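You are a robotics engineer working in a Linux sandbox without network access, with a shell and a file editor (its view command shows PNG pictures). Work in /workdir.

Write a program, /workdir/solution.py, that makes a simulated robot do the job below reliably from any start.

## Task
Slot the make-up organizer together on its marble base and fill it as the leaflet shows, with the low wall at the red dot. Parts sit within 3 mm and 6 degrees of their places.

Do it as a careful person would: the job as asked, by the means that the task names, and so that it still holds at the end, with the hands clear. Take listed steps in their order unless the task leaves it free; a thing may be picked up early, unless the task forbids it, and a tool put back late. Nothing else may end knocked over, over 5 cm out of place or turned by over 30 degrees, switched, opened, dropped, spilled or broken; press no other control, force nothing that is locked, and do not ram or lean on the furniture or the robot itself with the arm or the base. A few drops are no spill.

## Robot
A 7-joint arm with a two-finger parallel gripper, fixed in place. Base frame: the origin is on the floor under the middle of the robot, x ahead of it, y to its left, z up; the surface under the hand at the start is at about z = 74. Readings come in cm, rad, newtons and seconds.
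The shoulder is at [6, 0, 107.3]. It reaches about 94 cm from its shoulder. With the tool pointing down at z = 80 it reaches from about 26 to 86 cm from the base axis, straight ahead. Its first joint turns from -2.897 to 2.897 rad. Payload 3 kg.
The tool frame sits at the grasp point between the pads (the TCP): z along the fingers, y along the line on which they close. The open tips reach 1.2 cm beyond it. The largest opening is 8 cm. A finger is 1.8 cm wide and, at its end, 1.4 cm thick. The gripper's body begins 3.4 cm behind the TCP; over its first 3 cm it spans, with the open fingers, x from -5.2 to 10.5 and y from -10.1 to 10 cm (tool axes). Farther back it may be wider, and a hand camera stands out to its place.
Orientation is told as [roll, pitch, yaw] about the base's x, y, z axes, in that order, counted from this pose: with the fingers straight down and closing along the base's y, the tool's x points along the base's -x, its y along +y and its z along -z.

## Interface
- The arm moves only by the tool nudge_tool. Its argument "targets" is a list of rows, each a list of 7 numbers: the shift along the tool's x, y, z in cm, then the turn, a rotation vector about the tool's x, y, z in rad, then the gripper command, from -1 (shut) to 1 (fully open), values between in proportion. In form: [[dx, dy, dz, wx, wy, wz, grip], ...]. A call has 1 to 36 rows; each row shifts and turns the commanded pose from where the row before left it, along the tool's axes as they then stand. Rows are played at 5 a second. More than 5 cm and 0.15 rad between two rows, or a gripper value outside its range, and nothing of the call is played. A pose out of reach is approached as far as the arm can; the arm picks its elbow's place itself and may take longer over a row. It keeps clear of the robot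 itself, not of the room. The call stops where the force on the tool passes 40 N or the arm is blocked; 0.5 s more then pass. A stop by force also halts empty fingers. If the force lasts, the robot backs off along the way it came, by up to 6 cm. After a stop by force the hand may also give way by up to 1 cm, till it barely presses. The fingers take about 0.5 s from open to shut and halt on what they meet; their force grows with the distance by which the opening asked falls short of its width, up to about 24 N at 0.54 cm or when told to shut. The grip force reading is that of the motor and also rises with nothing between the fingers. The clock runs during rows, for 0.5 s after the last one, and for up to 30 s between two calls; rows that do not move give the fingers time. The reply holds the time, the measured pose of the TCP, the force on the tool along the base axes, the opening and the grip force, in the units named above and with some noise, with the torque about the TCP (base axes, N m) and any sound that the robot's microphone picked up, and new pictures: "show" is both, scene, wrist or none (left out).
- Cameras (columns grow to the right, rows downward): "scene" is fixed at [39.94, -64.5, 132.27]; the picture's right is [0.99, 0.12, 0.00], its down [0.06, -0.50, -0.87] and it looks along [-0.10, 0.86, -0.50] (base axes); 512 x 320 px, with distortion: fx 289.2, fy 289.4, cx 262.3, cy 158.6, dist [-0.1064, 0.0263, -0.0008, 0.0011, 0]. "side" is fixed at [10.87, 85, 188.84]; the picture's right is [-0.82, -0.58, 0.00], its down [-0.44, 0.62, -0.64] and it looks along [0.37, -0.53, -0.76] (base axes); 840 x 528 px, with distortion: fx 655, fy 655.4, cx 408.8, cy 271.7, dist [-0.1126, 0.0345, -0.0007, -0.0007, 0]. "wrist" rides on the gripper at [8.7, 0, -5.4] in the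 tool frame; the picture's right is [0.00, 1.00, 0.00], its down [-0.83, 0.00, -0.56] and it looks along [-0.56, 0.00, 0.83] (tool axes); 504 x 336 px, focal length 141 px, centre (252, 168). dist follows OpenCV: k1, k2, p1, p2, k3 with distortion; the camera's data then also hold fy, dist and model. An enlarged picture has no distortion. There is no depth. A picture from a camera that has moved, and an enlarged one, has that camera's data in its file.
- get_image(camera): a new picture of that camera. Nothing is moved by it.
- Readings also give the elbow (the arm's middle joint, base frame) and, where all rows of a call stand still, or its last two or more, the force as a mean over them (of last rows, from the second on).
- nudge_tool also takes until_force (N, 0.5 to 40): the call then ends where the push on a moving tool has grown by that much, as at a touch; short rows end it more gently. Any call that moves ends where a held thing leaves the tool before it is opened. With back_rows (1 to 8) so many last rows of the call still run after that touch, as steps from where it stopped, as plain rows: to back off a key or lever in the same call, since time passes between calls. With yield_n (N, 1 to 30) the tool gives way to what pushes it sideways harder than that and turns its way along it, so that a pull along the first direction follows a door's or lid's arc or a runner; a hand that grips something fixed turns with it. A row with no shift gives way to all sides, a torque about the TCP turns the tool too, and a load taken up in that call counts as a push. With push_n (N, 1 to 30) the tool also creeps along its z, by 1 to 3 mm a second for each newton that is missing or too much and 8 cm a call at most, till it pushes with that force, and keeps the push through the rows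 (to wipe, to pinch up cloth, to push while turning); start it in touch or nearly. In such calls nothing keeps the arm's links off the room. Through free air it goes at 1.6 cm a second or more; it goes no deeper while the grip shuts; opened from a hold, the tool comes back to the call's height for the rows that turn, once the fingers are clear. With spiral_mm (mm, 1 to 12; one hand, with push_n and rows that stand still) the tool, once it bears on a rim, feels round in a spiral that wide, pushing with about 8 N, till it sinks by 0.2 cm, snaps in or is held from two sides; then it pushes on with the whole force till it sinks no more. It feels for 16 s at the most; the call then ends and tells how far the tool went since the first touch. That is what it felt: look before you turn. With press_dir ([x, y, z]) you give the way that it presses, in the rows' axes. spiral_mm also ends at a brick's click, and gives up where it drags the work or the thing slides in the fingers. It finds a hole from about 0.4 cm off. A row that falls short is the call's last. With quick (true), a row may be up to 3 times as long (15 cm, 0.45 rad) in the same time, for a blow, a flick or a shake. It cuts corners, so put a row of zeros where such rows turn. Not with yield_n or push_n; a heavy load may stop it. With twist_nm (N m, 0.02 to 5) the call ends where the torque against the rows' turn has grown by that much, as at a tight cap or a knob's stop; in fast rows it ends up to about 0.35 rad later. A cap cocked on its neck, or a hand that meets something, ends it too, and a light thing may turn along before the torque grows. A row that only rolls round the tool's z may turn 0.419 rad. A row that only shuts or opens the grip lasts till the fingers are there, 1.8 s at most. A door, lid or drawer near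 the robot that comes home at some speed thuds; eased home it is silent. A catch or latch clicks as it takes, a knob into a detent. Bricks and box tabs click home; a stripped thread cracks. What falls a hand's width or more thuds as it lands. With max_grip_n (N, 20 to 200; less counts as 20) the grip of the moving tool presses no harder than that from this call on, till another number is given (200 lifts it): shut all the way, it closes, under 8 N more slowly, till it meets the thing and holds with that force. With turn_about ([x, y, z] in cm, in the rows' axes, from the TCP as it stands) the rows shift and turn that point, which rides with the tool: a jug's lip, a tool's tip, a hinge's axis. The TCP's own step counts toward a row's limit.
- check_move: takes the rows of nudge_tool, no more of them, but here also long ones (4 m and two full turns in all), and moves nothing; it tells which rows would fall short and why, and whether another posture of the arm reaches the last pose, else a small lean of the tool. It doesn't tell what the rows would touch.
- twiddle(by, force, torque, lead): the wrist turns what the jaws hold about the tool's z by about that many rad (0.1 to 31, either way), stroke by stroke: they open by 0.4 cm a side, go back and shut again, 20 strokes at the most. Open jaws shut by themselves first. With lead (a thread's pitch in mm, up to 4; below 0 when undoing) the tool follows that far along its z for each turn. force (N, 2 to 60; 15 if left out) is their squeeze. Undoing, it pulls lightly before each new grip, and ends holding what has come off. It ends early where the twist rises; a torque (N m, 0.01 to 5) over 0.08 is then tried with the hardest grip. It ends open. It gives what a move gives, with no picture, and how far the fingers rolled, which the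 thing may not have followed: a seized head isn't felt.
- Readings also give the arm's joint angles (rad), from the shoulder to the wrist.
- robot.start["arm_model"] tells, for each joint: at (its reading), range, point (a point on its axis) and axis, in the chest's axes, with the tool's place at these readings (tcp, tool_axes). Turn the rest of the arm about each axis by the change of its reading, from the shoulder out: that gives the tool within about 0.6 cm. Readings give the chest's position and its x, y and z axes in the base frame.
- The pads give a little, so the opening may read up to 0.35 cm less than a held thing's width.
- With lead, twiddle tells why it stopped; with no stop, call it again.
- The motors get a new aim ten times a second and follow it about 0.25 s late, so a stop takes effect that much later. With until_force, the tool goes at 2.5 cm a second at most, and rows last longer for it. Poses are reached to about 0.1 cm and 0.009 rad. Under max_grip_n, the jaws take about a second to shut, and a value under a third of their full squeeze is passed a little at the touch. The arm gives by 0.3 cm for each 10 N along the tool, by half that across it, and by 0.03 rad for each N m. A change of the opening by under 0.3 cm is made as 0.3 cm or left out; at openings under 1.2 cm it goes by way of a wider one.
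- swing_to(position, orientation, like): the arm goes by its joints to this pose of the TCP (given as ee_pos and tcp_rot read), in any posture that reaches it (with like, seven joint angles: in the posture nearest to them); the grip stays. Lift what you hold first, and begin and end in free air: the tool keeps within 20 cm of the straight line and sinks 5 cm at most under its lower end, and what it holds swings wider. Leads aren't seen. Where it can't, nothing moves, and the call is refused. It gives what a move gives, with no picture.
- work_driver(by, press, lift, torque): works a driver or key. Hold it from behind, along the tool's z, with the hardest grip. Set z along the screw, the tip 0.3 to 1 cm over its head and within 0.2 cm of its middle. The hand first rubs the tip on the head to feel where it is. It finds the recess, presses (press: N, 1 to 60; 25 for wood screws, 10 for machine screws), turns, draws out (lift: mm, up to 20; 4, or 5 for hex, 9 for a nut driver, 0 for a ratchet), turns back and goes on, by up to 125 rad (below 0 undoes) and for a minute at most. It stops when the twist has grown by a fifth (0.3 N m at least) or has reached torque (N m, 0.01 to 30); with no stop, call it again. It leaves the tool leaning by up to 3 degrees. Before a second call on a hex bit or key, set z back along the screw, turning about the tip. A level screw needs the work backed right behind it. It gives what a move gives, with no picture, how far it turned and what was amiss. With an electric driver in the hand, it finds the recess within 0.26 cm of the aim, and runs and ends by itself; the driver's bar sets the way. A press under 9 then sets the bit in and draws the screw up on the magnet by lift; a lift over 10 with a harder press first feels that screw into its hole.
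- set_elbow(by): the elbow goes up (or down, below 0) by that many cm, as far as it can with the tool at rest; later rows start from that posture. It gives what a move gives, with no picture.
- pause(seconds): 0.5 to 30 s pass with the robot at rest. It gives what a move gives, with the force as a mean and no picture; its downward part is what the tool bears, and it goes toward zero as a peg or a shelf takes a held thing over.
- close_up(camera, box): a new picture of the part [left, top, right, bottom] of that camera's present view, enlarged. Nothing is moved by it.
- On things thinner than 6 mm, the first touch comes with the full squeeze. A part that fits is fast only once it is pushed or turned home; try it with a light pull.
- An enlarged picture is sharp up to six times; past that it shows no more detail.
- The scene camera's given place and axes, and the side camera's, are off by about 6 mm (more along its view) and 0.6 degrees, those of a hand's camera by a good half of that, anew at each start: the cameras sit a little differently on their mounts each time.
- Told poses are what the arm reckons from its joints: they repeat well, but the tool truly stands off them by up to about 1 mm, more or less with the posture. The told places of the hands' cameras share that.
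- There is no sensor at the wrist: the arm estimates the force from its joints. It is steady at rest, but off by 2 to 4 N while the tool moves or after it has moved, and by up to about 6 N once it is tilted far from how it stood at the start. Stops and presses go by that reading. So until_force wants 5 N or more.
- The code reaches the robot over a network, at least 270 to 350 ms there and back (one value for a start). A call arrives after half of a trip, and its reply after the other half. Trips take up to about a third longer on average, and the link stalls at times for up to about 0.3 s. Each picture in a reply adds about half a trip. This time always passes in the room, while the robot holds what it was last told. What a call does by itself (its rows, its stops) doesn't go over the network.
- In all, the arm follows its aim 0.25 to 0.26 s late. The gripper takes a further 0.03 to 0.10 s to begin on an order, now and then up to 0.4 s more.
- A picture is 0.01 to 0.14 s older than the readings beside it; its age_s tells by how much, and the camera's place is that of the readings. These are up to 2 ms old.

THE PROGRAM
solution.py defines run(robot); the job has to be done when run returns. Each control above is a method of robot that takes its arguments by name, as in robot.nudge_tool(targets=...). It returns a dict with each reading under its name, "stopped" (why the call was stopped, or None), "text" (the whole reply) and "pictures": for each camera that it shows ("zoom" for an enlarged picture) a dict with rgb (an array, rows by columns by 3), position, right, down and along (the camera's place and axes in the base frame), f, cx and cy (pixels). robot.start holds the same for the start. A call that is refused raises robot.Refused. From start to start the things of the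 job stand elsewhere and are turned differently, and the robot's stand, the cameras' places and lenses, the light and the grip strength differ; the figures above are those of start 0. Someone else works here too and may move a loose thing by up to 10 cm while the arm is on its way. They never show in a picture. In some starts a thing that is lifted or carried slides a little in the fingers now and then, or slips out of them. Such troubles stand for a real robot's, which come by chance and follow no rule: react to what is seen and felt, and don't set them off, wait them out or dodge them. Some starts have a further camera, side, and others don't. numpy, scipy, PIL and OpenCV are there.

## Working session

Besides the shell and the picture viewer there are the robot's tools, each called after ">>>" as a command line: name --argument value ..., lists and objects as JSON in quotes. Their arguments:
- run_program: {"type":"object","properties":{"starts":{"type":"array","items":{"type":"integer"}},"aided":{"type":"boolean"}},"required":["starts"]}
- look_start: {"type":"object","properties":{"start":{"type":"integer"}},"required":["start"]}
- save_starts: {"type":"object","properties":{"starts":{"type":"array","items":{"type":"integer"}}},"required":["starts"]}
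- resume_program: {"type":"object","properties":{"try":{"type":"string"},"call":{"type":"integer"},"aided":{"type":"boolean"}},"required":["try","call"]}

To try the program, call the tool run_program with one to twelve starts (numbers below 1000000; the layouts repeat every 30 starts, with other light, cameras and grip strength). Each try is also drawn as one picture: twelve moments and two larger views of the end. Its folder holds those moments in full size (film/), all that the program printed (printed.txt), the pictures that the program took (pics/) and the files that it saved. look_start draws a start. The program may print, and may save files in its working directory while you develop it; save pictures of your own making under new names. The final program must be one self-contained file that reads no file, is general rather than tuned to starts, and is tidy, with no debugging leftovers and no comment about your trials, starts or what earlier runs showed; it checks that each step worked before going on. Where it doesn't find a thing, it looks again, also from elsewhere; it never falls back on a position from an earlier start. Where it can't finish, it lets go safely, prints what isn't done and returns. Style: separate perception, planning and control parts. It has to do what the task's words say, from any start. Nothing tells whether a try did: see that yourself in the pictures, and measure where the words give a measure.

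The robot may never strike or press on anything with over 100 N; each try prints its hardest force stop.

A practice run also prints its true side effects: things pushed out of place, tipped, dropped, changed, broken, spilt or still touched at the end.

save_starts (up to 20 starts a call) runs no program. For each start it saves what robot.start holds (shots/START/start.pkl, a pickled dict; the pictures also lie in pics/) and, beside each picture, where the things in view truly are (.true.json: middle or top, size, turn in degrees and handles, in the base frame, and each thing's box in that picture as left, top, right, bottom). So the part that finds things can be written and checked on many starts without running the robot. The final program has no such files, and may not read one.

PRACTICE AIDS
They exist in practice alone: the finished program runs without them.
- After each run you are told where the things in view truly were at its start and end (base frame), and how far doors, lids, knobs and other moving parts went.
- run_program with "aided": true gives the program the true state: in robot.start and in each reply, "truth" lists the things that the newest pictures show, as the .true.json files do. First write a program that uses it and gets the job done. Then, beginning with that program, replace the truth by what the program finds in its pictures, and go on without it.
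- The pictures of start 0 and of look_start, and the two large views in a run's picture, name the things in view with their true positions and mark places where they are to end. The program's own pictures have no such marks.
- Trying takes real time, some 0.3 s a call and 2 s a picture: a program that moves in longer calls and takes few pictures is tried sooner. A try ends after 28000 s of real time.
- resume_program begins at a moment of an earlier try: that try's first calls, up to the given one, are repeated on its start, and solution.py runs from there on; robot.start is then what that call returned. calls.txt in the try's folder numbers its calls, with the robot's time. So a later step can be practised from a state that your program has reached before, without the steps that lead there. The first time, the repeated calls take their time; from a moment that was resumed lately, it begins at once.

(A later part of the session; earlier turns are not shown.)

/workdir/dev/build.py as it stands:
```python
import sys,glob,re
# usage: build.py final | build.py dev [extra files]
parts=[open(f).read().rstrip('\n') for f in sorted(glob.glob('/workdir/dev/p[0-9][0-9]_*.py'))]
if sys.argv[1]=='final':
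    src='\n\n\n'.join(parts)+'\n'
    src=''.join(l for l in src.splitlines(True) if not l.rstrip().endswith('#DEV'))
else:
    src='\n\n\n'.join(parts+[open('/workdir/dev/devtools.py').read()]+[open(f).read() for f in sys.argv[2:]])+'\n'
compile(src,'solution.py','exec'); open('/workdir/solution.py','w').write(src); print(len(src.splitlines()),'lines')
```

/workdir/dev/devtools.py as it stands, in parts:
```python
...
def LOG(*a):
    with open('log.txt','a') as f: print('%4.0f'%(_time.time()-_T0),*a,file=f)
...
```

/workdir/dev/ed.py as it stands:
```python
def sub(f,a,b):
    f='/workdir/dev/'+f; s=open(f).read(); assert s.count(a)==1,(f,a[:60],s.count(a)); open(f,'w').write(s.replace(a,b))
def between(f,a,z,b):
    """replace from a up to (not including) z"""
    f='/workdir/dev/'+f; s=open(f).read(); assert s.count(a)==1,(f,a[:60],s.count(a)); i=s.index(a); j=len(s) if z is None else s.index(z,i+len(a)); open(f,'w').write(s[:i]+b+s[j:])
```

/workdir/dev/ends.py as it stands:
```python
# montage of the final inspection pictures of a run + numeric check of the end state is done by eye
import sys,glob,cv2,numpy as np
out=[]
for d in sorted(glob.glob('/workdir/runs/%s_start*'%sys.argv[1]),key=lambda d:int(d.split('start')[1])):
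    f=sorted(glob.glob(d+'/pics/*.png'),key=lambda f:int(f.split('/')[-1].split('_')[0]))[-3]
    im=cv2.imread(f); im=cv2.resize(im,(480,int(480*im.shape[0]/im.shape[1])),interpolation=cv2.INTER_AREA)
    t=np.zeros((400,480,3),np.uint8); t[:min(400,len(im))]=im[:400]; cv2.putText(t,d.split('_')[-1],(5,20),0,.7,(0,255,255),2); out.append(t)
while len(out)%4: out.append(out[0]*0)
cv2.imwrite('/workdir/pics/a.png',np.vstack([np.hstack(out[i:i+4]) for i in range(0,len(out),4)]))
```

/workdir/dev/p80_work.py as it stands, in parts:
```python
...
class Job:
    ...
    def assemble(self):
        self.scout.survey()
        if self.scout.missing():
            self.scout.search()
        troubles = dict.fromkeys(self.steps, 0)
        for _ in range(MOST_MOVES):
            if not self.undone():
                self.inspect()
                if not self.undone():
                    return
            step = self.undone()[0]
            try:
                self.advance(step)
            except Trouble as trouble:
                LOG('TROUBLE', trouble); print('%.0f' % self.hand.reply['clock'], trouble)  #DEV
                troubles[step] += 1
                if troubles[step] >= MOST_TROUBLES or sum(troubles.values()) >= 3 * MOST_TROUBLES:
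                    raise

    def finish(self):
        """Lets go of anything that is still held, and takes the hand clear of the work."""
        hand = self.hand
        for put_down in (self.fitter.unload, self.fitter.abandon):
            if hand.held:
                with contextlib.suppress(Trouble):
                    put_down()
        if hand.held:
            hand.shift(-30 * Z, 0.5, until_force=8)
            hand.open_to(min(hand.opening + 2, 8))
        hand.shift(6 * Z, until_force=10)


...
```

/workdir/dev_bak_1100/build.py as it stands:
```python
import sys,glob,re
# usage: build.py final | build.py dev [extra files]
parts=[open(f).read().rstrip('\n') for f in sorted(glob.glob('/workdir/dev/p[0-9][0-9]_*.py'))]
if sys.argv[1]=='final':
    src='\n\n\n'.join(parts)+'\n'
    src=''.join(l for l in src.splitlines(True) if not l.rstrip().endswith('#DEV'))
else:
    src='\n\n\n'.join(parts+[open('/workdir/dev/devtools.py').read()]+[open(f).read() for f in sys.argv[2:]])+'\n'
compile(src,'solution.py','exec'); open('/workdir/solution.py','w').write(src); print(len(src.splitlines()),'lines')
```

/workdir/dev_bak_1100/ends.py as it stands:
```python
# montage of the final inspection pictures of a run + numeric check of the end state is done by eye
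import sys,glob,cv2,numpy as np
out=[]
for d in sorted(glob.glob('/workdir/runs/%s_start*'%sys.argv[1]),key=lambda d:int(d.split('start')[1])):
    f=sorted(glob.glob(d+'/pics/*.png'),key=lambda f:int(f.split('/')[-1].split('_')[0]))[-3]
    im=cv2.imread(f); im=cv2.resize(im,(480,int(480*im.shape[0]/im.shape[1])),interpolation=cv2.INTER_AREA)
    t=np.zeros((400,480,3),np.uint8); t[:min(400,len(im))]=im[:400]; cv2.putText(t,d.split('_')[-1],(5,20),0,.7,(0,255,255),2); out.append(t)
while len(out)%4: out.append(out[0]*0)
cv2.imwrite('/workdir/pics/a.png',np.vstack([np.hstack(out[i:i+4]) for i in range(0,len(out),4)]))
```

>>> run_program --starts '[234,235,236,237,238,239,240,242,243,244,246,256]'

```text
start 234: the program ran to its end; ended at 1275 s after 771 calls; force stops 0; side effects: none; picture: runs/024_start234/film.png
truly, at the start (base frame, cm): low white wall middle [68.9, 37.0, 77.0], turned -90.0 degrees; medium white wall middle [73.1, 37.0, 77.7], turned -90.0 degrees; tall white wall middle [77.3, 37.0, 78.4], turned -90.0 degrees; sloped pink wall middle [64.7, 37.0, 78.2], turned -90.0 degrees; sloped pink wall middle [60.5, 37.0, 78.2], turned -90.0 degrees; sloped pink wall middle [56.3, 37.0, 78.2], turned -90.0 degrees; sloped pink wall middle [52.1, 37.0, 78.2], turned -90.0 degrees; dark brush holder middle [60.7, -9.8, 78.5], turned -61.0 degrees; dark brush holder middle [66.6, -17.8, 78.5], turned 16.0 degrees; square foundation bottle middle [63.2, -38.6, 79.6], turned -137.0 degrees; pale lipstick holder middle [46.8, -1.5, 77.1], turned 81.0 degrees; pale lipstick holder middle [39.5, -17.6, 76.7], turned -171.0 degrees; pale lipstick holder middle [86.5, -18.7, 76.7], turned -17.0 degrees; square red lipstick middle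 [58.0, -26.2, 78.5], turned 41.0 degrees; square orange lipstick middle [38.9, 17.0, 77.7], turned 122.0 degrees; square purple lipstick middle [71.5, -6.3, 78.5], turned 1.0 degrees
truly, at the end (base frame, cm): low white wall middle [58.2, 11.0, 77.7], turned -90.0 degrees; medium white wall middle [63.7, 11.0, 78.4], turned -90.0 degrees; tall white wall middle [69.2, 11.0, 79.1], turned -90.0 degrees; sloped pink wall middle [63.8, 19.3, 79.7], turned 0.0 degrees; sloped pink wall middle [63.7, 13.8, 79.7], turned 0.0 degrees; sloped pink wall middle [63.7, 8.3, 79.7], turned 0.0 degrees; sloped pink wall middle [63.7, 2.7, 79.7], turned 0.0 degrees; dark brush holder middle [66.5, 16.5, 80.3], turned 90.0 degrees; dark brush holder middle [66.5, 5.5, 80.3], turned 180.0 degrees; square foundation bottle middle [66.5, 11.0, 82.2], turned -1.0 degrees; pale lipstick holder middle [61.0, 5.5, 79.3], turned -90.0 degrees; pale lipstick holder middle [60.9, 16.6, 79.3], turned 0.0 degrees; pale lipstick holder middle [61.1, 11.0, 79.3], turned 0.0 degrees; square red lipstick middle [60.9, 16.6, 82.7], turned -180.0 degrees; square orange lipstick middle [61.2, 11.0, 82.7], turned 90.0 degrees; square purple lipstick middle [61.0, 5.5, 82.7], turned -90.0 degrees
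The organizer is assembled and filled.

start 235: the program ran to its end; ended at 1288 s after 792 calls; force stops 0; side effects: none; picture: runs/024_start235/film.png
truly, at the start (base frame, cm): low white wall middle [68.9, 47.0, 77.0], turned -90.0 degrees; medium white wall middle [73.1, 47.0, 77.7], turned -90.0 degrees; tall white wall middle [77.3, 47.0, 78.4], turned -90.0 degrees; sloped pink wall middle [64.7, 47.0, 78.2], turned -90.0 degrees; sloped pink wall middle [60.5, 47.0, 78.2], turned -90.0 degrees; sloped pink wall middle [56.3, 47.0, 78.2], turned -90.0 degrees; sloped pink wall middle [52.1, 47.0, 78.2], turned -90.0 degrees; dark brush holder middle [58.2, 3.1, 78.5], turned -174.0 degrees; dark brush holder middle [93.5, -3.7, 77.7], turned -172.0 degrees; square foundation bottle middle [67.1, -9.8, 80.4], turned -173.0 degrees; pale lipstick holder middle [43.3, 31.2, 76.7], turned -164.0 degrees; pale lipstick holder middle [76.6, 20.7, 77.5], turned 94.0 degrees; pale lipstick holder middle [46.7, 15.2, 77.1], turned 8.0 degrees; square red lipstick middle [78.2, -25.5, 77.7], turned -172.0 degrees; square orange lipstick middle [43.7, -4.4, 75.0], turned 10.0 degrees; square purple lipstick middle [76.0, -0.9, 78.5], turned 90.0 degrees
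truly, at the end (base frame, cm): low white wall middle [58.2, 21.0, 77.7], turned -90.0 degrees; medium white wall middle [63.7, 20.9, 78.4], turned -90.0 degrees; tall white wall middle [69.2, 20.9, 79.1], turned -90.0 degrees; sloped pink wall middle [63.7, 29.2, 79.7], turned 0.0 degrees; sloped pink wall middle [63.7, 23.7, 79.7], turned 0.0 degrees; sloped pink wall middle [63.7, 18.2, 79.7], turned 0.0 degrees; sloped pink wall middle [63.7, 12.7, 79.7], turned 0.0 degrees; dark brush holder middle [66.6, 26.4, 80.3], turned 0.0 degrees; dark brush holder middle [66.5, 15.4, 80.3], turned 179.0 degrees; square foundation bottle middle [66.4, 21.0, 82.2], turned -90.0 degrees; pale lipstick holder middle [61.0, 15.5, 79.3], turned 0.0 degrees; pale lipstick holder middle [61.0, 21.0, 79.3], turned 91.0 degrees; pale lipstick holder middle [60.9, 26.5, 79.3], turned 180.0 degrees; square red lipstick middle [60.9, 26.4, 82.7], turned -90.0 degrees; square orange lipstick middle [61.0, 21.0, 82.7], turned 0.0 degrees; square purple lipstick middle [61.0, 15.5, 82.7], turned 180.0 degrees
The organizer is assembled and filled.

start 236: the program ran to its end; ended at 1540 s after 912 calls; force stops 0; side effects: none; picture: runs/024_start236/film.png
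truly, at the start (base frame, cm): low white wall middle [68.9, 32.0, 77.0], turned -90.0 degrees; medium white wall middle [73.1, 32.0, 77.7], turned -90.0 degrees; tall white wall middle [77.3, 32.0, 78.4], turned -90.0 degrees; sloped pink wall middle [64.7, 32.0, 78.2], turned -90.0 degrees; sloped pink wall middle [60.5, 32.0, 78.2], turned -90.0 degrees; sloped pink wall middle [56.3, 32.0, 78.2], turned -90.0 degrees; sloped pink wall middle [52.1, 32.0, 78.2], turned -90.0 degrees; dark brush holder middle [43.2, 1.0, 77.7], turned -149.0 degrees; dark brush holder middle [50.2, -34.9, 78.2], turned -28.0 degrees; square foundation bottle middle [73.7, -34.9, 80.1], turned -127.0 degrees; pale lipstick holder middle [53.6, -11.9, 77.5], turned 63.0 degrees; pale lipstick holder middle [84.4, -18.4, 76.7], turned -51.0 degrees; pale lipstick holder middle [70.1, -11.7, 77.5], turned 61.0 degrees; square red lipstick middle [39.6, -13.4, 77.7], turned 129.0 degrees; square orange lipstick middle [30.7, -11.2, 77.7], turned -110.0 degrees; square purple lipstick middle [62.8, -21.3, 78.5], turned -32.0 degrees
truly, at the end (base frame, cm): low white wall middle [58.2, 5.9, 77.7], turned -90.0 degrees; medium white wall middle [63.7, 5.9, 78.4], turned -90.0 degrees; tall white wall middle [69.2, 5.9, 79.1], turned -90.0 degrees; sloped pink wall middle [63.7, 14.2, 79.7], turned 0.0 degrees; sloped pink wall middle [63.7, 8.7, 79.7], turned 0.0 degrees; sloped pink wall middle [63.7, 3.2, 79.7], turned 0.0 degrees; sloped pink wall middle [63.7, -2.4, 79.7], turned 0.0 degrees; dark brush holder middle [66.6, 11.4, 80.3], turned 0.0 degrees; dark brush holder middle [66.6, 0.4, 80.3], turned 89.0 degrees; square foundation bottle middle [66.5, 5.8, 82.2], turned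 -90.0 degrees; pale lipstick holder middle [61.0, 11.4, 79.3], turned -90.0 degrees; pale lipstick holder middle [61.0, 5.8, 79.3], turned 179.0 degrees; pale lipstick holder middle [60.9, 0.3, 79.3], turned 180.0 degrees; square red lipstick middle [61.1, 11.5, 82.7], turned 0.0 degrees; square orange lipstick middle [61.1, 5.9, 82.7], turned 179.0 degrees; square purple lipstick middle [60.9, 0.3, 82.7], turned -180.0 degrees
The organizer is assembled and filled.

start 237: the program ran to its end; ended at 1523 s after 905 calls; force stops 0; side effects: none; picture: runs/024_start237/film.png
truly, at the start (base frame, cm): low white wall middle [73.9, 42.0, 77.0], turned -90.0 degrees; medium white wall middle [78.1, 42.0, 77.7], turned -90.0 degrees; tall white wall middle [82.3, 42.0, 78.4], turned -90.0 degrees; sloped pink wall middle [69.7, 42.0, 78.2], turned -90.0 degrees; sloped pink wall middle [65.5, 42.0, 78.2], turned -90.0 degrees; sloped pink wall middle [61.3, 42.0, 78.2], turned -90.0 degrees; sloped pink wall middle [57.1, 42.0, 78.2], turned -90.0 degrees; dark brush holder middle [75.1, -18.6, 78.5], turned -36.0 degrees; dark brush holder middle [52.3, 15.4, 78.2], turned 96.0 degrees; square foundation bottle middle [67.0, -18.6, 80.4], turned 119.0 degrees; pale lipstick holder middle [89.0, -10.2, 76.7], turned -6.0 degrees; pale lipstick holder middle [86.6, -30.9, 76.7], turned -161.0 degrees; pale lipstick holder middle [67.9, -26.9, 76.7], turned -95.0 degrees; square red lipstick middle [59.2, -20.2, 78.5], turned 9.0 degrees; square orange lipstick middle [79.3, 2.5, 78.5], turned -44.0 degrees; square purple lipstick middle [71.1, -0.1, 78.5], turned -60.0 degrees
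truly, at the end (base frame, cm): low white wall middle [63.2, 16.1, 77.7], turned 90.0 degrees; medium white wall middle [68.7, 16.0, 78.4], turned -90.0 degrees; tall white wall middle [74.2, 16.1, 79.1], turned -90.0 degrees; sloped pink wall middle [68.6, 24.3, 79.7], turned 0.0 degrees; sloped pink wall middle [68.7, 18.8, 79.7], turned 0.0 degrees; sloped pink wall middle [68.7, 13.3, 79.7], turned 0.0 degrees; sloped pink wall middle [68.7, 7.8, 79.7], turned 0.0 degrees; dark brush holder middle [71.5, 10.6, 80.3], turned -90.0 degrees; dark brush holder middle [71.4, 21.5, 80.3], turned -90.0 degrees; square foundation bottle middle [71.4, 16.1, 82.2], turned 90.0 degrees; pale lipstick holder middle [65.9, 16.1, 79.3], turned 180.0 degrees; pale lipstick holder middle [66.0, 10.6, 79.3], turned -179.0 degrees; pale lipstick holder middle [65.8, 21.5, 79.3], turned 90.0 degrees; square red lipstick middle [65.8, 21.6, 82.7], turned -180.0 degrees; square orange lipstick middle [65.9, 16.1, 82.7], turned 180.0 degrees; square purple lipstick middle [66.0, 10.7, 82.7], turned -90.0 degrees
The organizer is assembled and filled.

start 238: the program ran to its end; ended at 1353 s after 841 calls; force stops 0; side effects: none; picture: runs/024_start238/film.png
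truly, at the start (base frame, cm): low white wall middle [68.9, 27.0, 77.0], turned -90.0 degrees; medium white wall middle [73.1, 27.0, 77.7], turned -90.0 degrees; tall white wall middle [77.3, 27.0, 78.4], turned -90.0 degrees; sloped pink wall middle [64.7, 27.0, 78.2], turned -90.0 degrees; sloped pink wall middle [60.5, 27.0, 78.2], turned -90.0 degrees; sloped pink wall middle [56.3, 27.0, 78.2], turned -90.0 degrees; sloped pink wall middle [52.1, 27.0, 78.2], turned -90.0 degrees; dark brush holder middle [51.3, -7.1, 78.5], turned 163.0 degrees; dark brush holder middle [88.8, -29.0, 77.7], turned -167.0 degrees; square foundation bottle middle [36.8, -22.5, 79.6], turned -70.0 degrees; pale lipstick holder middle [68.6, -44.4, 76.7], turned 52.0 degrees; pale lipstick holder middle [81.1, -40.4, 77.1], turned 97.0 degrees; pale lipstick holder middle [50.4, -15.5, 77.5], turned -52.0 degrees; square red lipstick middle [51.6, -34.3, 78.5], turned -123.0 degrees; square orange lipstick middle [45.3, -32.6, 77.7], turned -116.0 degrees; square purple lipstick middle [43.1, -10.5, 77.7], turned 120.0 degrees
truly, at the end (base frame, cm): low white wall middle [58.2, 0.9, 77.7], turned 90.0 degrees; medium white wall middle [63.7, 0.9, 78.4], turned 90.0 degrees; tall white wall middle [69.3, 0.9, 79.1], turned 90.0 degrees; sloped pink wall middle [63.8, 9.2, 79.7], turned 0.0 degrees; sloped pink wall middle [63.7, 3.6, 79.7], turned 0.0 degrees; sloped pink wall middle [63.7, -1.8, 79.7], turned 0.0 degrees; sloped pink wall middle [63.7, -7.4, 79.7], turned 0.0 degrees; dark brush holder middle [66.6, 6.3, 80.3], turned -90.0 degrees; dark brush holder middle [66.6, -4.5, 80.3], turned -180.0 degrees; square foundation bottle middle [66.5, 1.0, 82.2],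 turned 0.0 degrees; pale lipstick holder middle [61.0, -4.7, 79.3], turned 90.0 degrees; pale lipstick holder middle [61.0, 0.9, 79.3], turned -91.0 degrees; pale lipstick holder middle [61.0, 6.4, 79.3], turned 180.0 degrees; square red lipstick middle [61.0, 6.4, 82.7], turned 0.0 degrees; square orange lipstick middle [61.0, 0.9, 82.7], turned 0.0 degrees; square purple lipstick middle [61.0, -4.7, 82.7], turned 90.0 degrees
The organizer is assembled and filled.

start 239: the program ran to its end; ended at 1434 s after 863 calls; force stops 0; side effects: none; picture: runs/024_start239/film.png
truly, at the start (base frame, cm): low white wall middle [68.9, 47.0, 77.0], turned -90.0 degrees; medium white wall middle [73.1, 47.0, 77.7], turned -90.0 degrees; tall white wall middle [77.3, 47.0, 78.4], turned -90.0 degrees; sloped pink wall middle [64.7, 47.0, 78.2], turned -90.0 degrees; sloped pink wall middle [60.5, 47.0, 78.2], turned -90.0 degrees; sloped pink wall middle [56.3, 47.0, 78.2], turned -90.0 degrees; sloped pink wall middle [52.1, 47.0, 78.2], turned -90.0 degrees; dark brush holder middle [50.7, 10.5, 78.5], turned -124.0 degrees; dark brush holder middle [75.4, 5.4, 78.5], turned -9.0 degrees; square foundation bottle middle [37.0, 1.4, 79.6], turned -99.0 degrees; pale lipstick holder middle [55.8, -10.4, 77.5], turned -53.0 degrees; pale lipstick holder middle [42.0, -18.1, 76.7], turned -139.0 degrees; pale lipstick holder middle [67.5, -14.2, 77.5], turned 67.0 degrees; square red lipstick middle [43.8, 1.5, 77.7], turned -103.0 degrees; square orange lipstick middle [41.6, 33.7, 77.7], turned 60.0 degrees; square purple lipstick middle [60.4, -24.3, 77.7], turned -140.0 degrees
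truly, at the end (base frame, cm): low white wall middle [58.3, 21.0, 77.7], turned -90.0 degrees; medium white wall middle [63.8, 21.0, 78.4], turned -90.0 degrees; tall white wall middle [69.3, 21.0, 79.1], turned -90.0 degrees; sloped pink wall middle [63.8, 29.3, 79.7], turned 0.0 degrees; sloped pink wall middle [63.8, 23.8, 79.7], turned 0.0 degrees; sloped pink wall middle [63.8, 18.3, 79.7], turned 0.0 degrees; sloped pink wall middle [63.8, 12.8, 79.7], turned 0.0 degrees; dark brush holder middle [66.6, 26.5, 80.3], turned 0.0 degrees; dark brush holder middle [66.6, 15.5, 80.3], turned -90.0 degrees; square foundation bottle middle [66.5, 21.2, 82.2], turned 0.0 degrees; pale lipstick holder middle [60.9, 21.1, 79.3], turned 90.0 degrees; pale lipstick holder middle [61.1, 26.6, 79.3], turned 90.0 degrees; pale lipstick holder middle [61.0, 15.5, 79.3], turned 90.0 degrees; square red lipstick middle [61.1, 26.6, 82.7], turned -90.0 degrees; square orange lipstick middle [61.0, 21.1, 82.7], turned -90.0 degrees; square purple lipstick middle [61.1, 15.5, 82.7], turned -90.0 degrees
The organizer is assembled and filled.

start 240: the program ran to its end; ended at 1436 s after 848 calls; force stops 0; side effects: none; picture: runs/024_start240/film.png
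truly, at the start (base frame, cm): low white wall middle [68.9, 47.0, 77.0], turned -90.0 degrees; medium white wall middle [73.1, 47.0, 77.7], turned -90.0 degrees; tall white wall middle [77.3, 47.0, 78.4], turned -90.0 degrees; sloped pink wall middle [64.7, 47.0, 78.2], turned -90.0 degrees; sloped pink wall middle [60.5, 47.0, 78.2], turned -90.0 degrees; sloped pink wall middle [56.3, 47.0, 78.2], turned -90.0 degrees; sloped pink wall middle [52.1, 47.0, 78.2], turned -90.0 degrees; dark brush holder middle [30.7, 3.0, 77.7], turned 90.0 degrees; dark brush holder middle [52.0, -1.5, 78.5], turned -32.0 degrees; square foundation bottle middle [87.8, -22.6, 79.6], turned -171.0 degrees; pale lipstick holder middle [75.9, 32.7, 77.5], turned 101.0 degrees; pale lipstick holder middle [70.0, -17.3, 77.5], turned 106.0 degrees; pale lipstick holder middle [91.5, -6.9, 76.7], turned 68.0 degrees; square red lipstick middle [50.0, 20.4, 78.5], turned 156.0 degrees; square orange lipstick middle [43.1, 15.3, 77.7], turned -59.0 degrees; square purple lipstick middle [75.1, 10.7, 78.5], turned -143.0 degrees
truly, at the end (base frame, cm): low white wall middle [58.3, 20.9, 77.7], turned 90.0 degrees; medium white wall middle [63.8, 20.9, 78.4], turned -90.0 degrees; tall white wall middle [69.3, 20.9, 79.1], turned -90.0 degrees; sloped pink wall middle [63.8, 29.2, 79.7], turned 0.0 degrees; sloped pink wall middle [63.8, 23.7, 79.7], turned 0.0 degrees; sloped pink wall middle [63.8, 18.2, 79.7], turned 0.0 degrees; sloped pink wall middle [63.8, 12.7, 79.7], turned 0.0 degrees; dark brush holder middle [66.6, 26.4, 80.3], turned 0.0 degrees; dark brush holder middle [66.6, 15.5, 80.3], turned 180.0 degrees; square foundation bottle middle [66.5, 20.9, 82.2], turned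 0.0 degrees; pale lipstick holder middle [61.1, 15.4, 79.3], turned 90.0 degrees; pale lipstick holder middle [61.1, 26.4, 79.3], turned 90.0 degrees; pale lipstick holder middle [61.0, 20.8, 79.3], turned -180.0 degrees; square red lipstick middle [61.2, 26.5, 82.7], turned -90.0 degrees; square orange lipstick middle [61.1, 20.9, 82.7], turned -90.0 degrees; square purple lipstick middle [61.2, 15.4, 82.7], turned 90.0 degrees
The organizer is assembled and filled.

start 242: the program ran to its end; ended at 1328 s after 791 calls; force stops 0; side effects: none; picture: runs/024_start242/film.png
truly, at the start (base frame, cm): low white wall middle [73.9, 42.0, 77.0], turned -90.0 degrees; medium white wall middle [78.1, 42.0, 77.7], turned -90.0 degrees; tall white wall middle [82.3, 42.0, 78.4], turned -90.0 degrees; sloped pink wall middle [69.7, 42.0, 78.2], turned -90.0 degrees; sloped pink wall middle [65.5, 42.0, 78.2], turned -90.0 degrees; sloped pink wall middle [61.3, 42.0, 78.2], turned -90.0 degrees; sloped pink wall middle [57.1, 42.0, 78.2], turned -90.0 degrees; dark brush holder middle [84.3, -29.3, 77.7], turned 0.0 degrees; dark brush holder middle [81.6, -0.2, 78.5], turned -152.0 degrees; square foundation bottle middle [80.9, 15.2, 80.4], turned -92.0 degrees; pale lipstick holder middle [43.7, 28.3, 76.7], turned -84.0 degrees; pale lipstick holder middle [56.6, -28.2, 76.7], turned -124.0 degrees; pale lipstick holder middle [72.4, -18.7, 77.5], turned 73.0 degrees; square red lipstick middle [56.1, -20.9, 78.5], turned 131.0 degrees; square orange lipstick middle [74.5, -26.1, 77.7], turned 175.0 degrees; square purple lipstick middle [48.9, -7.4, 75.0], turned 107.0 degrees
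truly, at the end (base frame, cm): low white wall middle [63.2, 16.0, 77.7], turned -90.0 degrees; medium white wall middle [68.7, 16.0, 78.4], turned -90.0 degrees; tall white wall middle [74.2, 15.9, 79.1], turned -90.0 degrees; sloped pink wall middle [68.7, 24.2, 79.7], turned 0.0 degrees; sloped pink wall middle [68.7, 18.7, 79.7], turned 0.0 degrees; sloped pink wall middle [68.6, 13.2, 79.7], turned 0.0 degrees; sloped pink wall middle [68.6, 7.7, 79.7], turned 0.0 degrees; dark brush holder middle [71.5, 10.4, 80.3], turned 0.0 degrees; dark brush holder middle [71.6, 21.5, 80.3], turned -90.0 degrees; square foundation bottle middle [71.4, 16.0, 82.2], turned 0.0 degrees; pale lipstick holder middle [65.9, 21.5, 79.3], turned 90.0 degrees; pale lipstick holder middle [65.9, 10.5, 79.3], turned 90.0 degrees; pale lipstick holder middle [65.9, 16.0, 79.3], turned -90.0 degrees; square red lipstick middle [65.9, 21.5, 82.7], turned 0.0 degrees; square orange lipstick middle [66.0, 16.0, 82.7], turned -90.0 degrees; square purple lipstick middle [66.0, 10.5, 82.7], turned 0.0 degrees
The organizer is assembled and filled.

start 243: the program ran to its end; ended at 1342 s after 830 calls; force stops 0; side effects: none; picture: runs/024_start243/film.png
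truly, at the start (base frame, cm): low white wall middle [73.9, 47.0, 77.0], turned -90.0 degrees; medium white wall middle [78.1, 47.0, 77.7], turned -90.0 degrees; tall white wall middle [82.3, 47.0, 78.4], turned -90.0 degrees; sloped pink wall middle [69.7, 47.0, 78.2], turned -90.0 degrees; sloped pink wall middle [65.5, 47.0, 78.2], turned -90.0 degrees; sloped pink wall middle [61.3, 47.0, 78.2], turned -90.0 degrees; sloped pink wall middle [57.1, 47.0, 78.2], turned -90.0 degrees; dark brush holder middle [79.6, -25.0, 77.7], turned -129.0 degrees; dark brush holder middle [81.5, 1.9, 78.5], turned 101.0 degrees; square foundation bottle middle [44.3, -7.6, 79.6], turned 6.0 degrees; pale lipstick holder middle [56.2, 20.2, 77.5], turned 66.0 degrees; pale lipstick holder middle [41.3, 14.7, 76.7], turned -77.0 degrees; pale lipstick holder middle [62.8, -4.3, 77.5], turned -111.0 degrees; square red lipstick middle [46.0, 8.3, 77.7], turned -23.0 degrees; square orange lipstick middle [50.5, 0.2, 75.0], turned 89.0 degrees; square purple lipstick middle [64.5, 6.4, 78.5], turned -44.0 degrees
truly, at the end (base frame, cm): low white wall middle [63.2, 21.0, 77.7], turned 90.0 degrees; medium white wall middle [68.7, 21.0, 78.4], turned -90.0 degrees; tall white wall middle [74.2, 21.0, 79.1], turned -90.0 degrees; sloped pink wall middle [68.8, 29.3, 79.7], turned 0.0 degrees; sloped pink wall middle [68.7, 23.8, 79.7], turned 0.0 degrees; sloped pink wall middle [68.7, 18.3, 79.7], turned 0.0 degrees; sloped pink wall middle [68.7, 12.7, 79.7], turned 0.0 degrees; dark brush holder middle [71.4, 15.5, 80.3], turned -179.0 degrees; dark brush holder middle [71.5, 26.5, 80.3], turned 180.0 degrees; square foundation bottle middle [71.5, 20.9, 82.2], turned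 90.0 degrees; pale lipstick holder middle [65.8, 15.5, 79.3], turned -180.0 degrees; pale lipstick holder middle [66.0, 26.5, 79.3], turned 0.0 degrees; pale lipstick holder middle [65.8, 21.1, 79.3], turned 0.0 degrees; square red lipstick middle [66.0, 26.6, 82.7], turned 180.0 degrees; square orange lipstick middle [65.8, 21.1, 82.7], turned -90.0 degrees; square purple lipstick middle [65.9, 15.5, 82.7], turned 90.0 degrees
The organizer is assembled and filled.

start 244: the program ran to its end; ended at 1608 s after 936 calls; force stops 0; side effects: none; picture: runs/024_start244/film.png
truly, at the start (base frame, cm): low white wall middle [68.9, 32.0, 77.0], turned -90.0 degrees; medium white wall middle [73.1, 32.0, 77.7], turned -90.0 degrees; tall white wall middle [77.3, 32.0, 78.4], turned -90.0 degrees; sloped pink wall middle [64.7, 32.0, 78.2], turned -90.0 degrees; sloped pink wall middle [60.5, 32.0, 78.2], turned -90.0 degrees; sloped pink wall middle [56.3, 32.0, 78.2], turned -90.0 degrees; sloped pink wall middle [52.1, 32.0, 78.2], turned -90.0 degrees; dark brush holder middle [89.8, -25.7, 77.7], turned -59.0 degrees; dark brush holder middle [59.5, -26.9, 78.5], turned 10.0 degrees; square foundation bottle middle [46.8, -31.6, 80.1], turned -42.0 degrees; pale lipstick holder middle [44.4, 12.2, 76.7], turned 125.0 degrees; pale lipstick holder middle [67.9, -9.6, 77.5], turned 94.0 degrees; pale lipstick holder middle [72.3, -32.9, 77.5], turned -81.0 degrees; square red lipstick middle [72.5, -26.3, 78.5], turned -128.0 degrees; square orange lipstick middle [45.1, -23.7, 75.0], turned -76.0 degrees; square purple lipstick middle [40.0, -8.0, 77.7], turned -173.0 degrees
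truly, at the end (base frame, cm): low white wall middle [58.2, 6.1, 77.7], turned -90.0 degrees; medium white wall middle [63.7, 6.1, 78.4], turned -90.0 degrees; tall white wall middle [69.2, 6.1, 79.1], turned -90.0 degrees; sloped pink wall middle [63.8, 14.4, 79.7], turned 0.0 degrees; sloped pink wall middle [63.7, 8.8, 79.7], turned 0.0 degrees; sloped pink wall middle [63.8, 3.3, 79.7], turned 0.0 degrees; sloped pink wall middle [63.8, -2.2, 79.7], turned 0.0 degrees; dark brush holder middle [66.5, 0.5, 80.3], turned 0.0 degrees; dark brush holder middle [66.5, 11.5, 80.3], turned -180.0 degrees; square foundation bottle middle [66.5, 6.2, 82.2], turned -180.0 degrees; pale lipstick holder middle [60.9, 11.5, 79.3], turned -90.0 degrees; pale lipstick holder middle [61.0, 6.1, 79.3], turned -180.0 degrees; pale lipstick holder middle [61.1, 0.6, 79.3], turned 180.0 degrees; square red lipstick middle [61.0, 11.5, 82.7], turned -90.0 degrees; square orange lipstick middle [61.1, 6.1, 82.7], turned -180.0 degrees; square purple lipstick middle [61.1, 0.5, 82.7], turned 0.0 degrees
The organizer is assembled and filled.

start 246: the program ran to its end; ended at 1525 s after 916 calls; force stops 0; side effects: none; picture: runs/024_start246/film.png
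truly, at the start (base frame, cm): low white wall middle [73.9, 32.0, 77.0], turned -90.0 degrees; medium white wall middle [78.1, 32.0, 77.7], turned -90.0 degrees; tall white wall middle [82.3, 32.0, 78.4], turned -90.0 degrees; sloped pink wall middle [69.7, 32.0, 78.2], turned -90.0 degrees; sloped pink wall middle [65.5, 32.0, 78.2], turned -90.0 degrees; sloped pink wall middle [61.3, 32.0, 78.2], turned -90.0 degrees; sloped pink wall middle [57.1, 32.0, 78.2], turned -90.0 degrees; dark brush holder middle [69.2, -38.0, 77.7], turned 156.0 degrees; dark brush holder middle [41.3, -0.9, 77.7], turned 61.0 degrees; square foundation bottle middle [82.6, -43.4, 76.4], turned -95.0 degrees; pale lipstick holder middle [69.9, -21.1, 77.5], turned -173.0 degrees; pale lipstick holder middle [63.0, -22.1, 77.5], turned 6.0 degrees; pale lipstick holder middle [53.3, -0.7, 77.4], turned -65.0 degrees; square red lipstick middle [56.8, -30.9, 78.5], turned 93.0 degrees; square orange lipstick middle [55.8, -22.7, 78.5], turned -20.0 degrees; square purple lipstick middle [91.2, -22.9, 77.7], turned 122.0 degrees
truly, at the end (base frame, cm): low white wall middle [63.1, 6.0, 77.7], turned -90.0 degrees; medium white wall middle [68.6, 6.0, 78.4], turned -90.0 degrees; tall white wall middle [74.1, 6.0, 79.1], turned -90.0 degrees; sloped pink wall middle [68.6, 14.3, 79.7], turned 0.0 degrees; sloped pink wall middle [68.6, 8.8, 79.7], turned 0.0 degrees; sloped pink wall middle [68.6, 3.2, 79.7], turned 0.0 degrees; sloped pink wall middle [68.6, -2.2, 79.7], turned 0.0 degrees; dark brush holder middle [71.3, 0.5, 80.3], turned -90.0 degrees; dark brush holder middle [71.3, 11.4, 80.3], turned -90.0 degrees; square foundation bottle middle [71.4, 5.8, 82.2], turned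 -90.0 degrees; pale lipstick holder middle [65.9, 6.0, 79.3], turned -1.0 degrees; pale lipstick holder middle [65.8, 0.5, 79.3], turned 180.0 degrees; pale lipstick holder middle [66.0, 11.5, 79.3], turned 90.0 degrees; square red lipstick middle [66.0, 11.5, 82.7], turned -180.0 degrees; square orange lipstick middle [65.9, 6.0, 82.7], turned 89.0 degrees; square purple lipstick middle [65.8, 0.4, 82.7], turned 90.0 degrees
The organizer is assembled and filled.

start 256: the program ran to its end; ended at 1236 s after 753 calls; force stops 0; side effects: none; picture: runs/024_start256/film.png
truly, at the start (base frame, cm): low white wall middle [73.9, 32.0, 77.0], turned -90.0 degrees; medium white wall middle [78.1, 32.0, 77.7], turned -90.0 degrees; tall white wall middle [82.3, 32.0, 78.4], turned -90.0 degrees; sloped pink wall middle [69.7, 32.0, 78.2], turned -90.0 degrees; sloped pink wall middle [65.5, 32.0, 78.2], turned -90.0 degrees; sloped pink wall middle [61.3, 32.0, 78.2], turned -90.0 degrees; sloped pink wall middle [57.1, 32.0, 78.2], turned -90.0 degrees; dark brush holder middle [65.2, -9.6, 78.5], turned -60.0 degrees; dark brush holder middle [55.5, -20.3, 78.5], turned -97.0 degrees; square foundation bottle middle [64.1, -20.4, 80.4], turned 2.0 degrees; pale lipstick holder middle [54.8, -4.0, 77.5], turned 165.0 degrees; pale lipstick holder middle [67.1, -39.6, 76.7], turned -32.0 degrees; pale lipstick holder middle [78.5, -38.0, 76.7], turned -22.0 degrees; square red lipstick middle [46.4, -8.6, 77.7], turned 144.0 degrees; square orange lipstick middle [81.0, 2.9, 78.5], turned -55.0 degrees; square purple lipstick middle [85.0, -32.0, 78.5], turned -142.0 degrees
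truly, at the end (base frame, cm): low white wall middle [63.2, 5.9, 77.7], turned -90.0 degrees; medium white wall middle [68.7, 5.9, 78.4], turned -90.0 degrees; tall white wall middle [74.3, 5.9, 79.1], turned -90.0 degrees; sloped pink wall middle [68.8, 14.2, 79.7], turned 0.0 degrees; sloped pink wall middle [68.8, 8.7, 79.7], turned 0.0 degrees; sloped pink wall middle [68.7, 3.2, 79.7], turned 0.0 degrees; sloped pink wall middle [68.8, -2.4, 79.7], turned 0.0 degrees; dark brush holder middle [71.6, 0.5, 80.3], turned 90.0 degrees; dark brush holder middle [71.6, 11.5, 80.3], turned -90.0 degrees; square foundation bottle middle [71.5, 5.8, 82.2], turned 180.0 degrees; pale lipstick holder middle [65.9, 11.5, 79.3], turned 180.0 degrees; pale lipstick holder middle [66.0, 0.5, 79.3], turned -91.0 degrees; pale lipstick holder middle [66.0, 5.9, 79.3], turned 0.0 degrees; square red lipstick middle [66.0, 11.5, 82.7], turned 180.0 degrees; square orange lipstick middle [66.0, 5.9, 82.7], turned 180.0 degrees; square purple lipstick middle [66.0, 0.4, 82.7], turned -91.0 degrees
The organizer is assembled and filled.
```

```bash
cd /workdir; export OMP_NUM_THREADS=1 OPENBLAS_NUM_THREADS=1; python3 dev/ends.py 024; cmp solution.py runs/024_start234/solution.py && echo same; head -5 runs/024_start234/calls.txt; for d in runs/024_*; do echo $d $(grep -ciE "left the tool|thud" $d/calls.txt) $(cat $d/printed.txt); done
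```

```text
same
1 9.9 s swing_to
2 11.2 s pause
3 11.6 s close_up
4 12.4 s close_up
5 12.9 s close_up
runs/024_start234 0 The organizer is assembled and filled.
runs/024_start235 0 The organizer is assembled and filled.
runs/024_start236 0 The organizer is assembled and filled.
runs/024_start237 0 The organizer is assembled and filled.
runs/024_start238 0 The organizer is assembled and filled.
runs/024_start239 0 The organizer is assembled and filled.
runs/024_start240 0 The organizer is assembled and filled.
runs/024_start242 0 The organizer is assembled and filled.
runs/024_start243 0 The organizer is assembled and filled.
runs/024_start244 0 The organizer is assembled and filled.
runs/024_start246 0 The organizer is assembled and filled.
runs/024_start256 0 The organizer is assembled and filled.
```

View /workdir/pics/a.png

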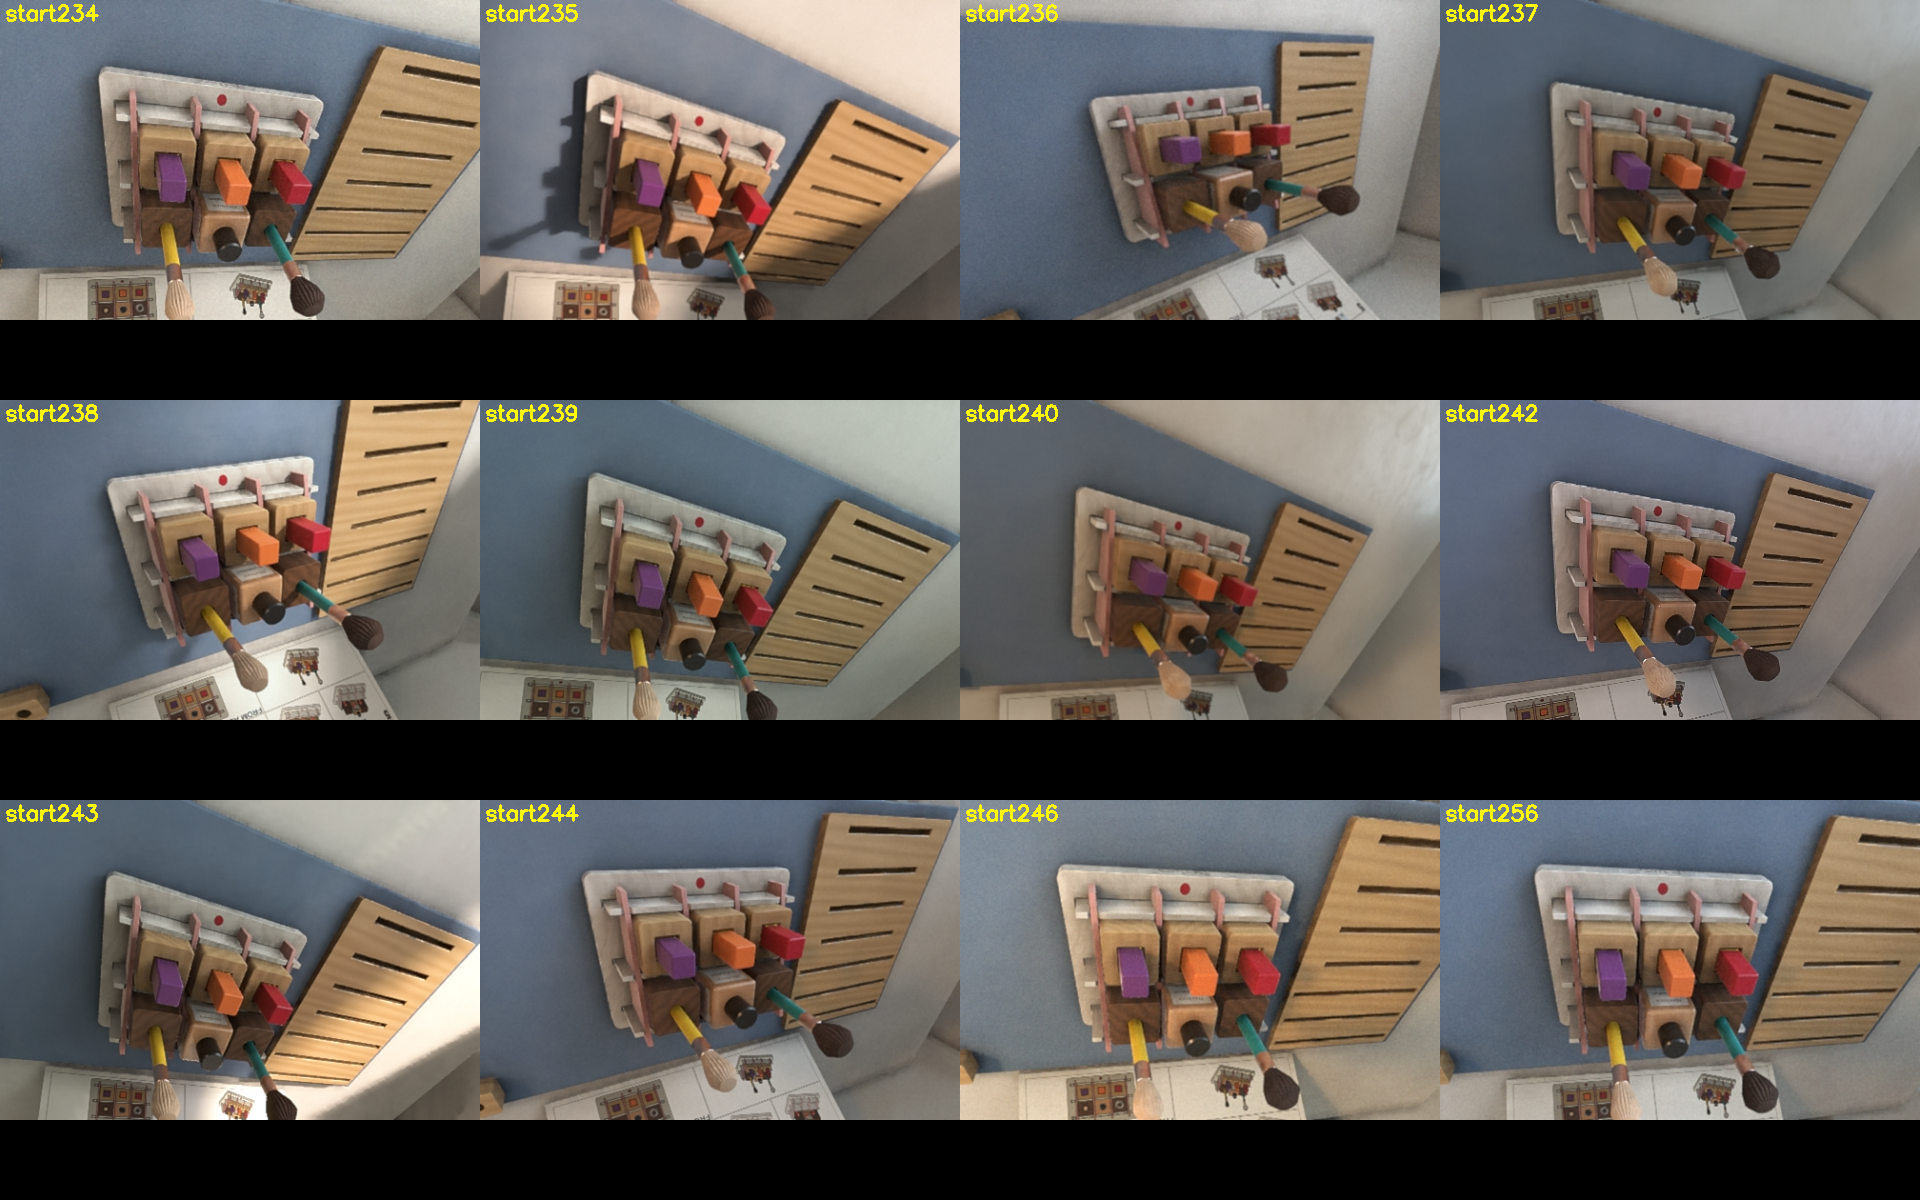

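```bash
cd /workdir/dev; export OMP_NUM_THREADS=1 OPENBLAS_NUM_THREADS=1; cp ../solution.py /workdir/dev/final_024.py.txt; python3 - <<'E'
from ed import sub
sub('p80_work.py','''                LOG('TROUBLE', trouble); print('%.0f' % self.hand.reply['clock'], trouble)  #DEV
''','''                LOG('TROUBLE', trouble)  #DEV
''')
sub('p80_work.py','''                    raise

    def finish(self):''','''                    raise
                print(f"Trying again: {trouble}.")

    def finish(self):''')
E
python3 build.py final; python3 lint.py; diff final_024.py.txt ../solution.py; python3 -c "import ast;ast.parse(open('/workdir/solution.py').read())"
```

```text
2790 lines
unused globals ['run']
unused members ['spread']
unknown members []
long lines 0
2766a2767
>                 print(f"Trying again: {trouble}.")
```

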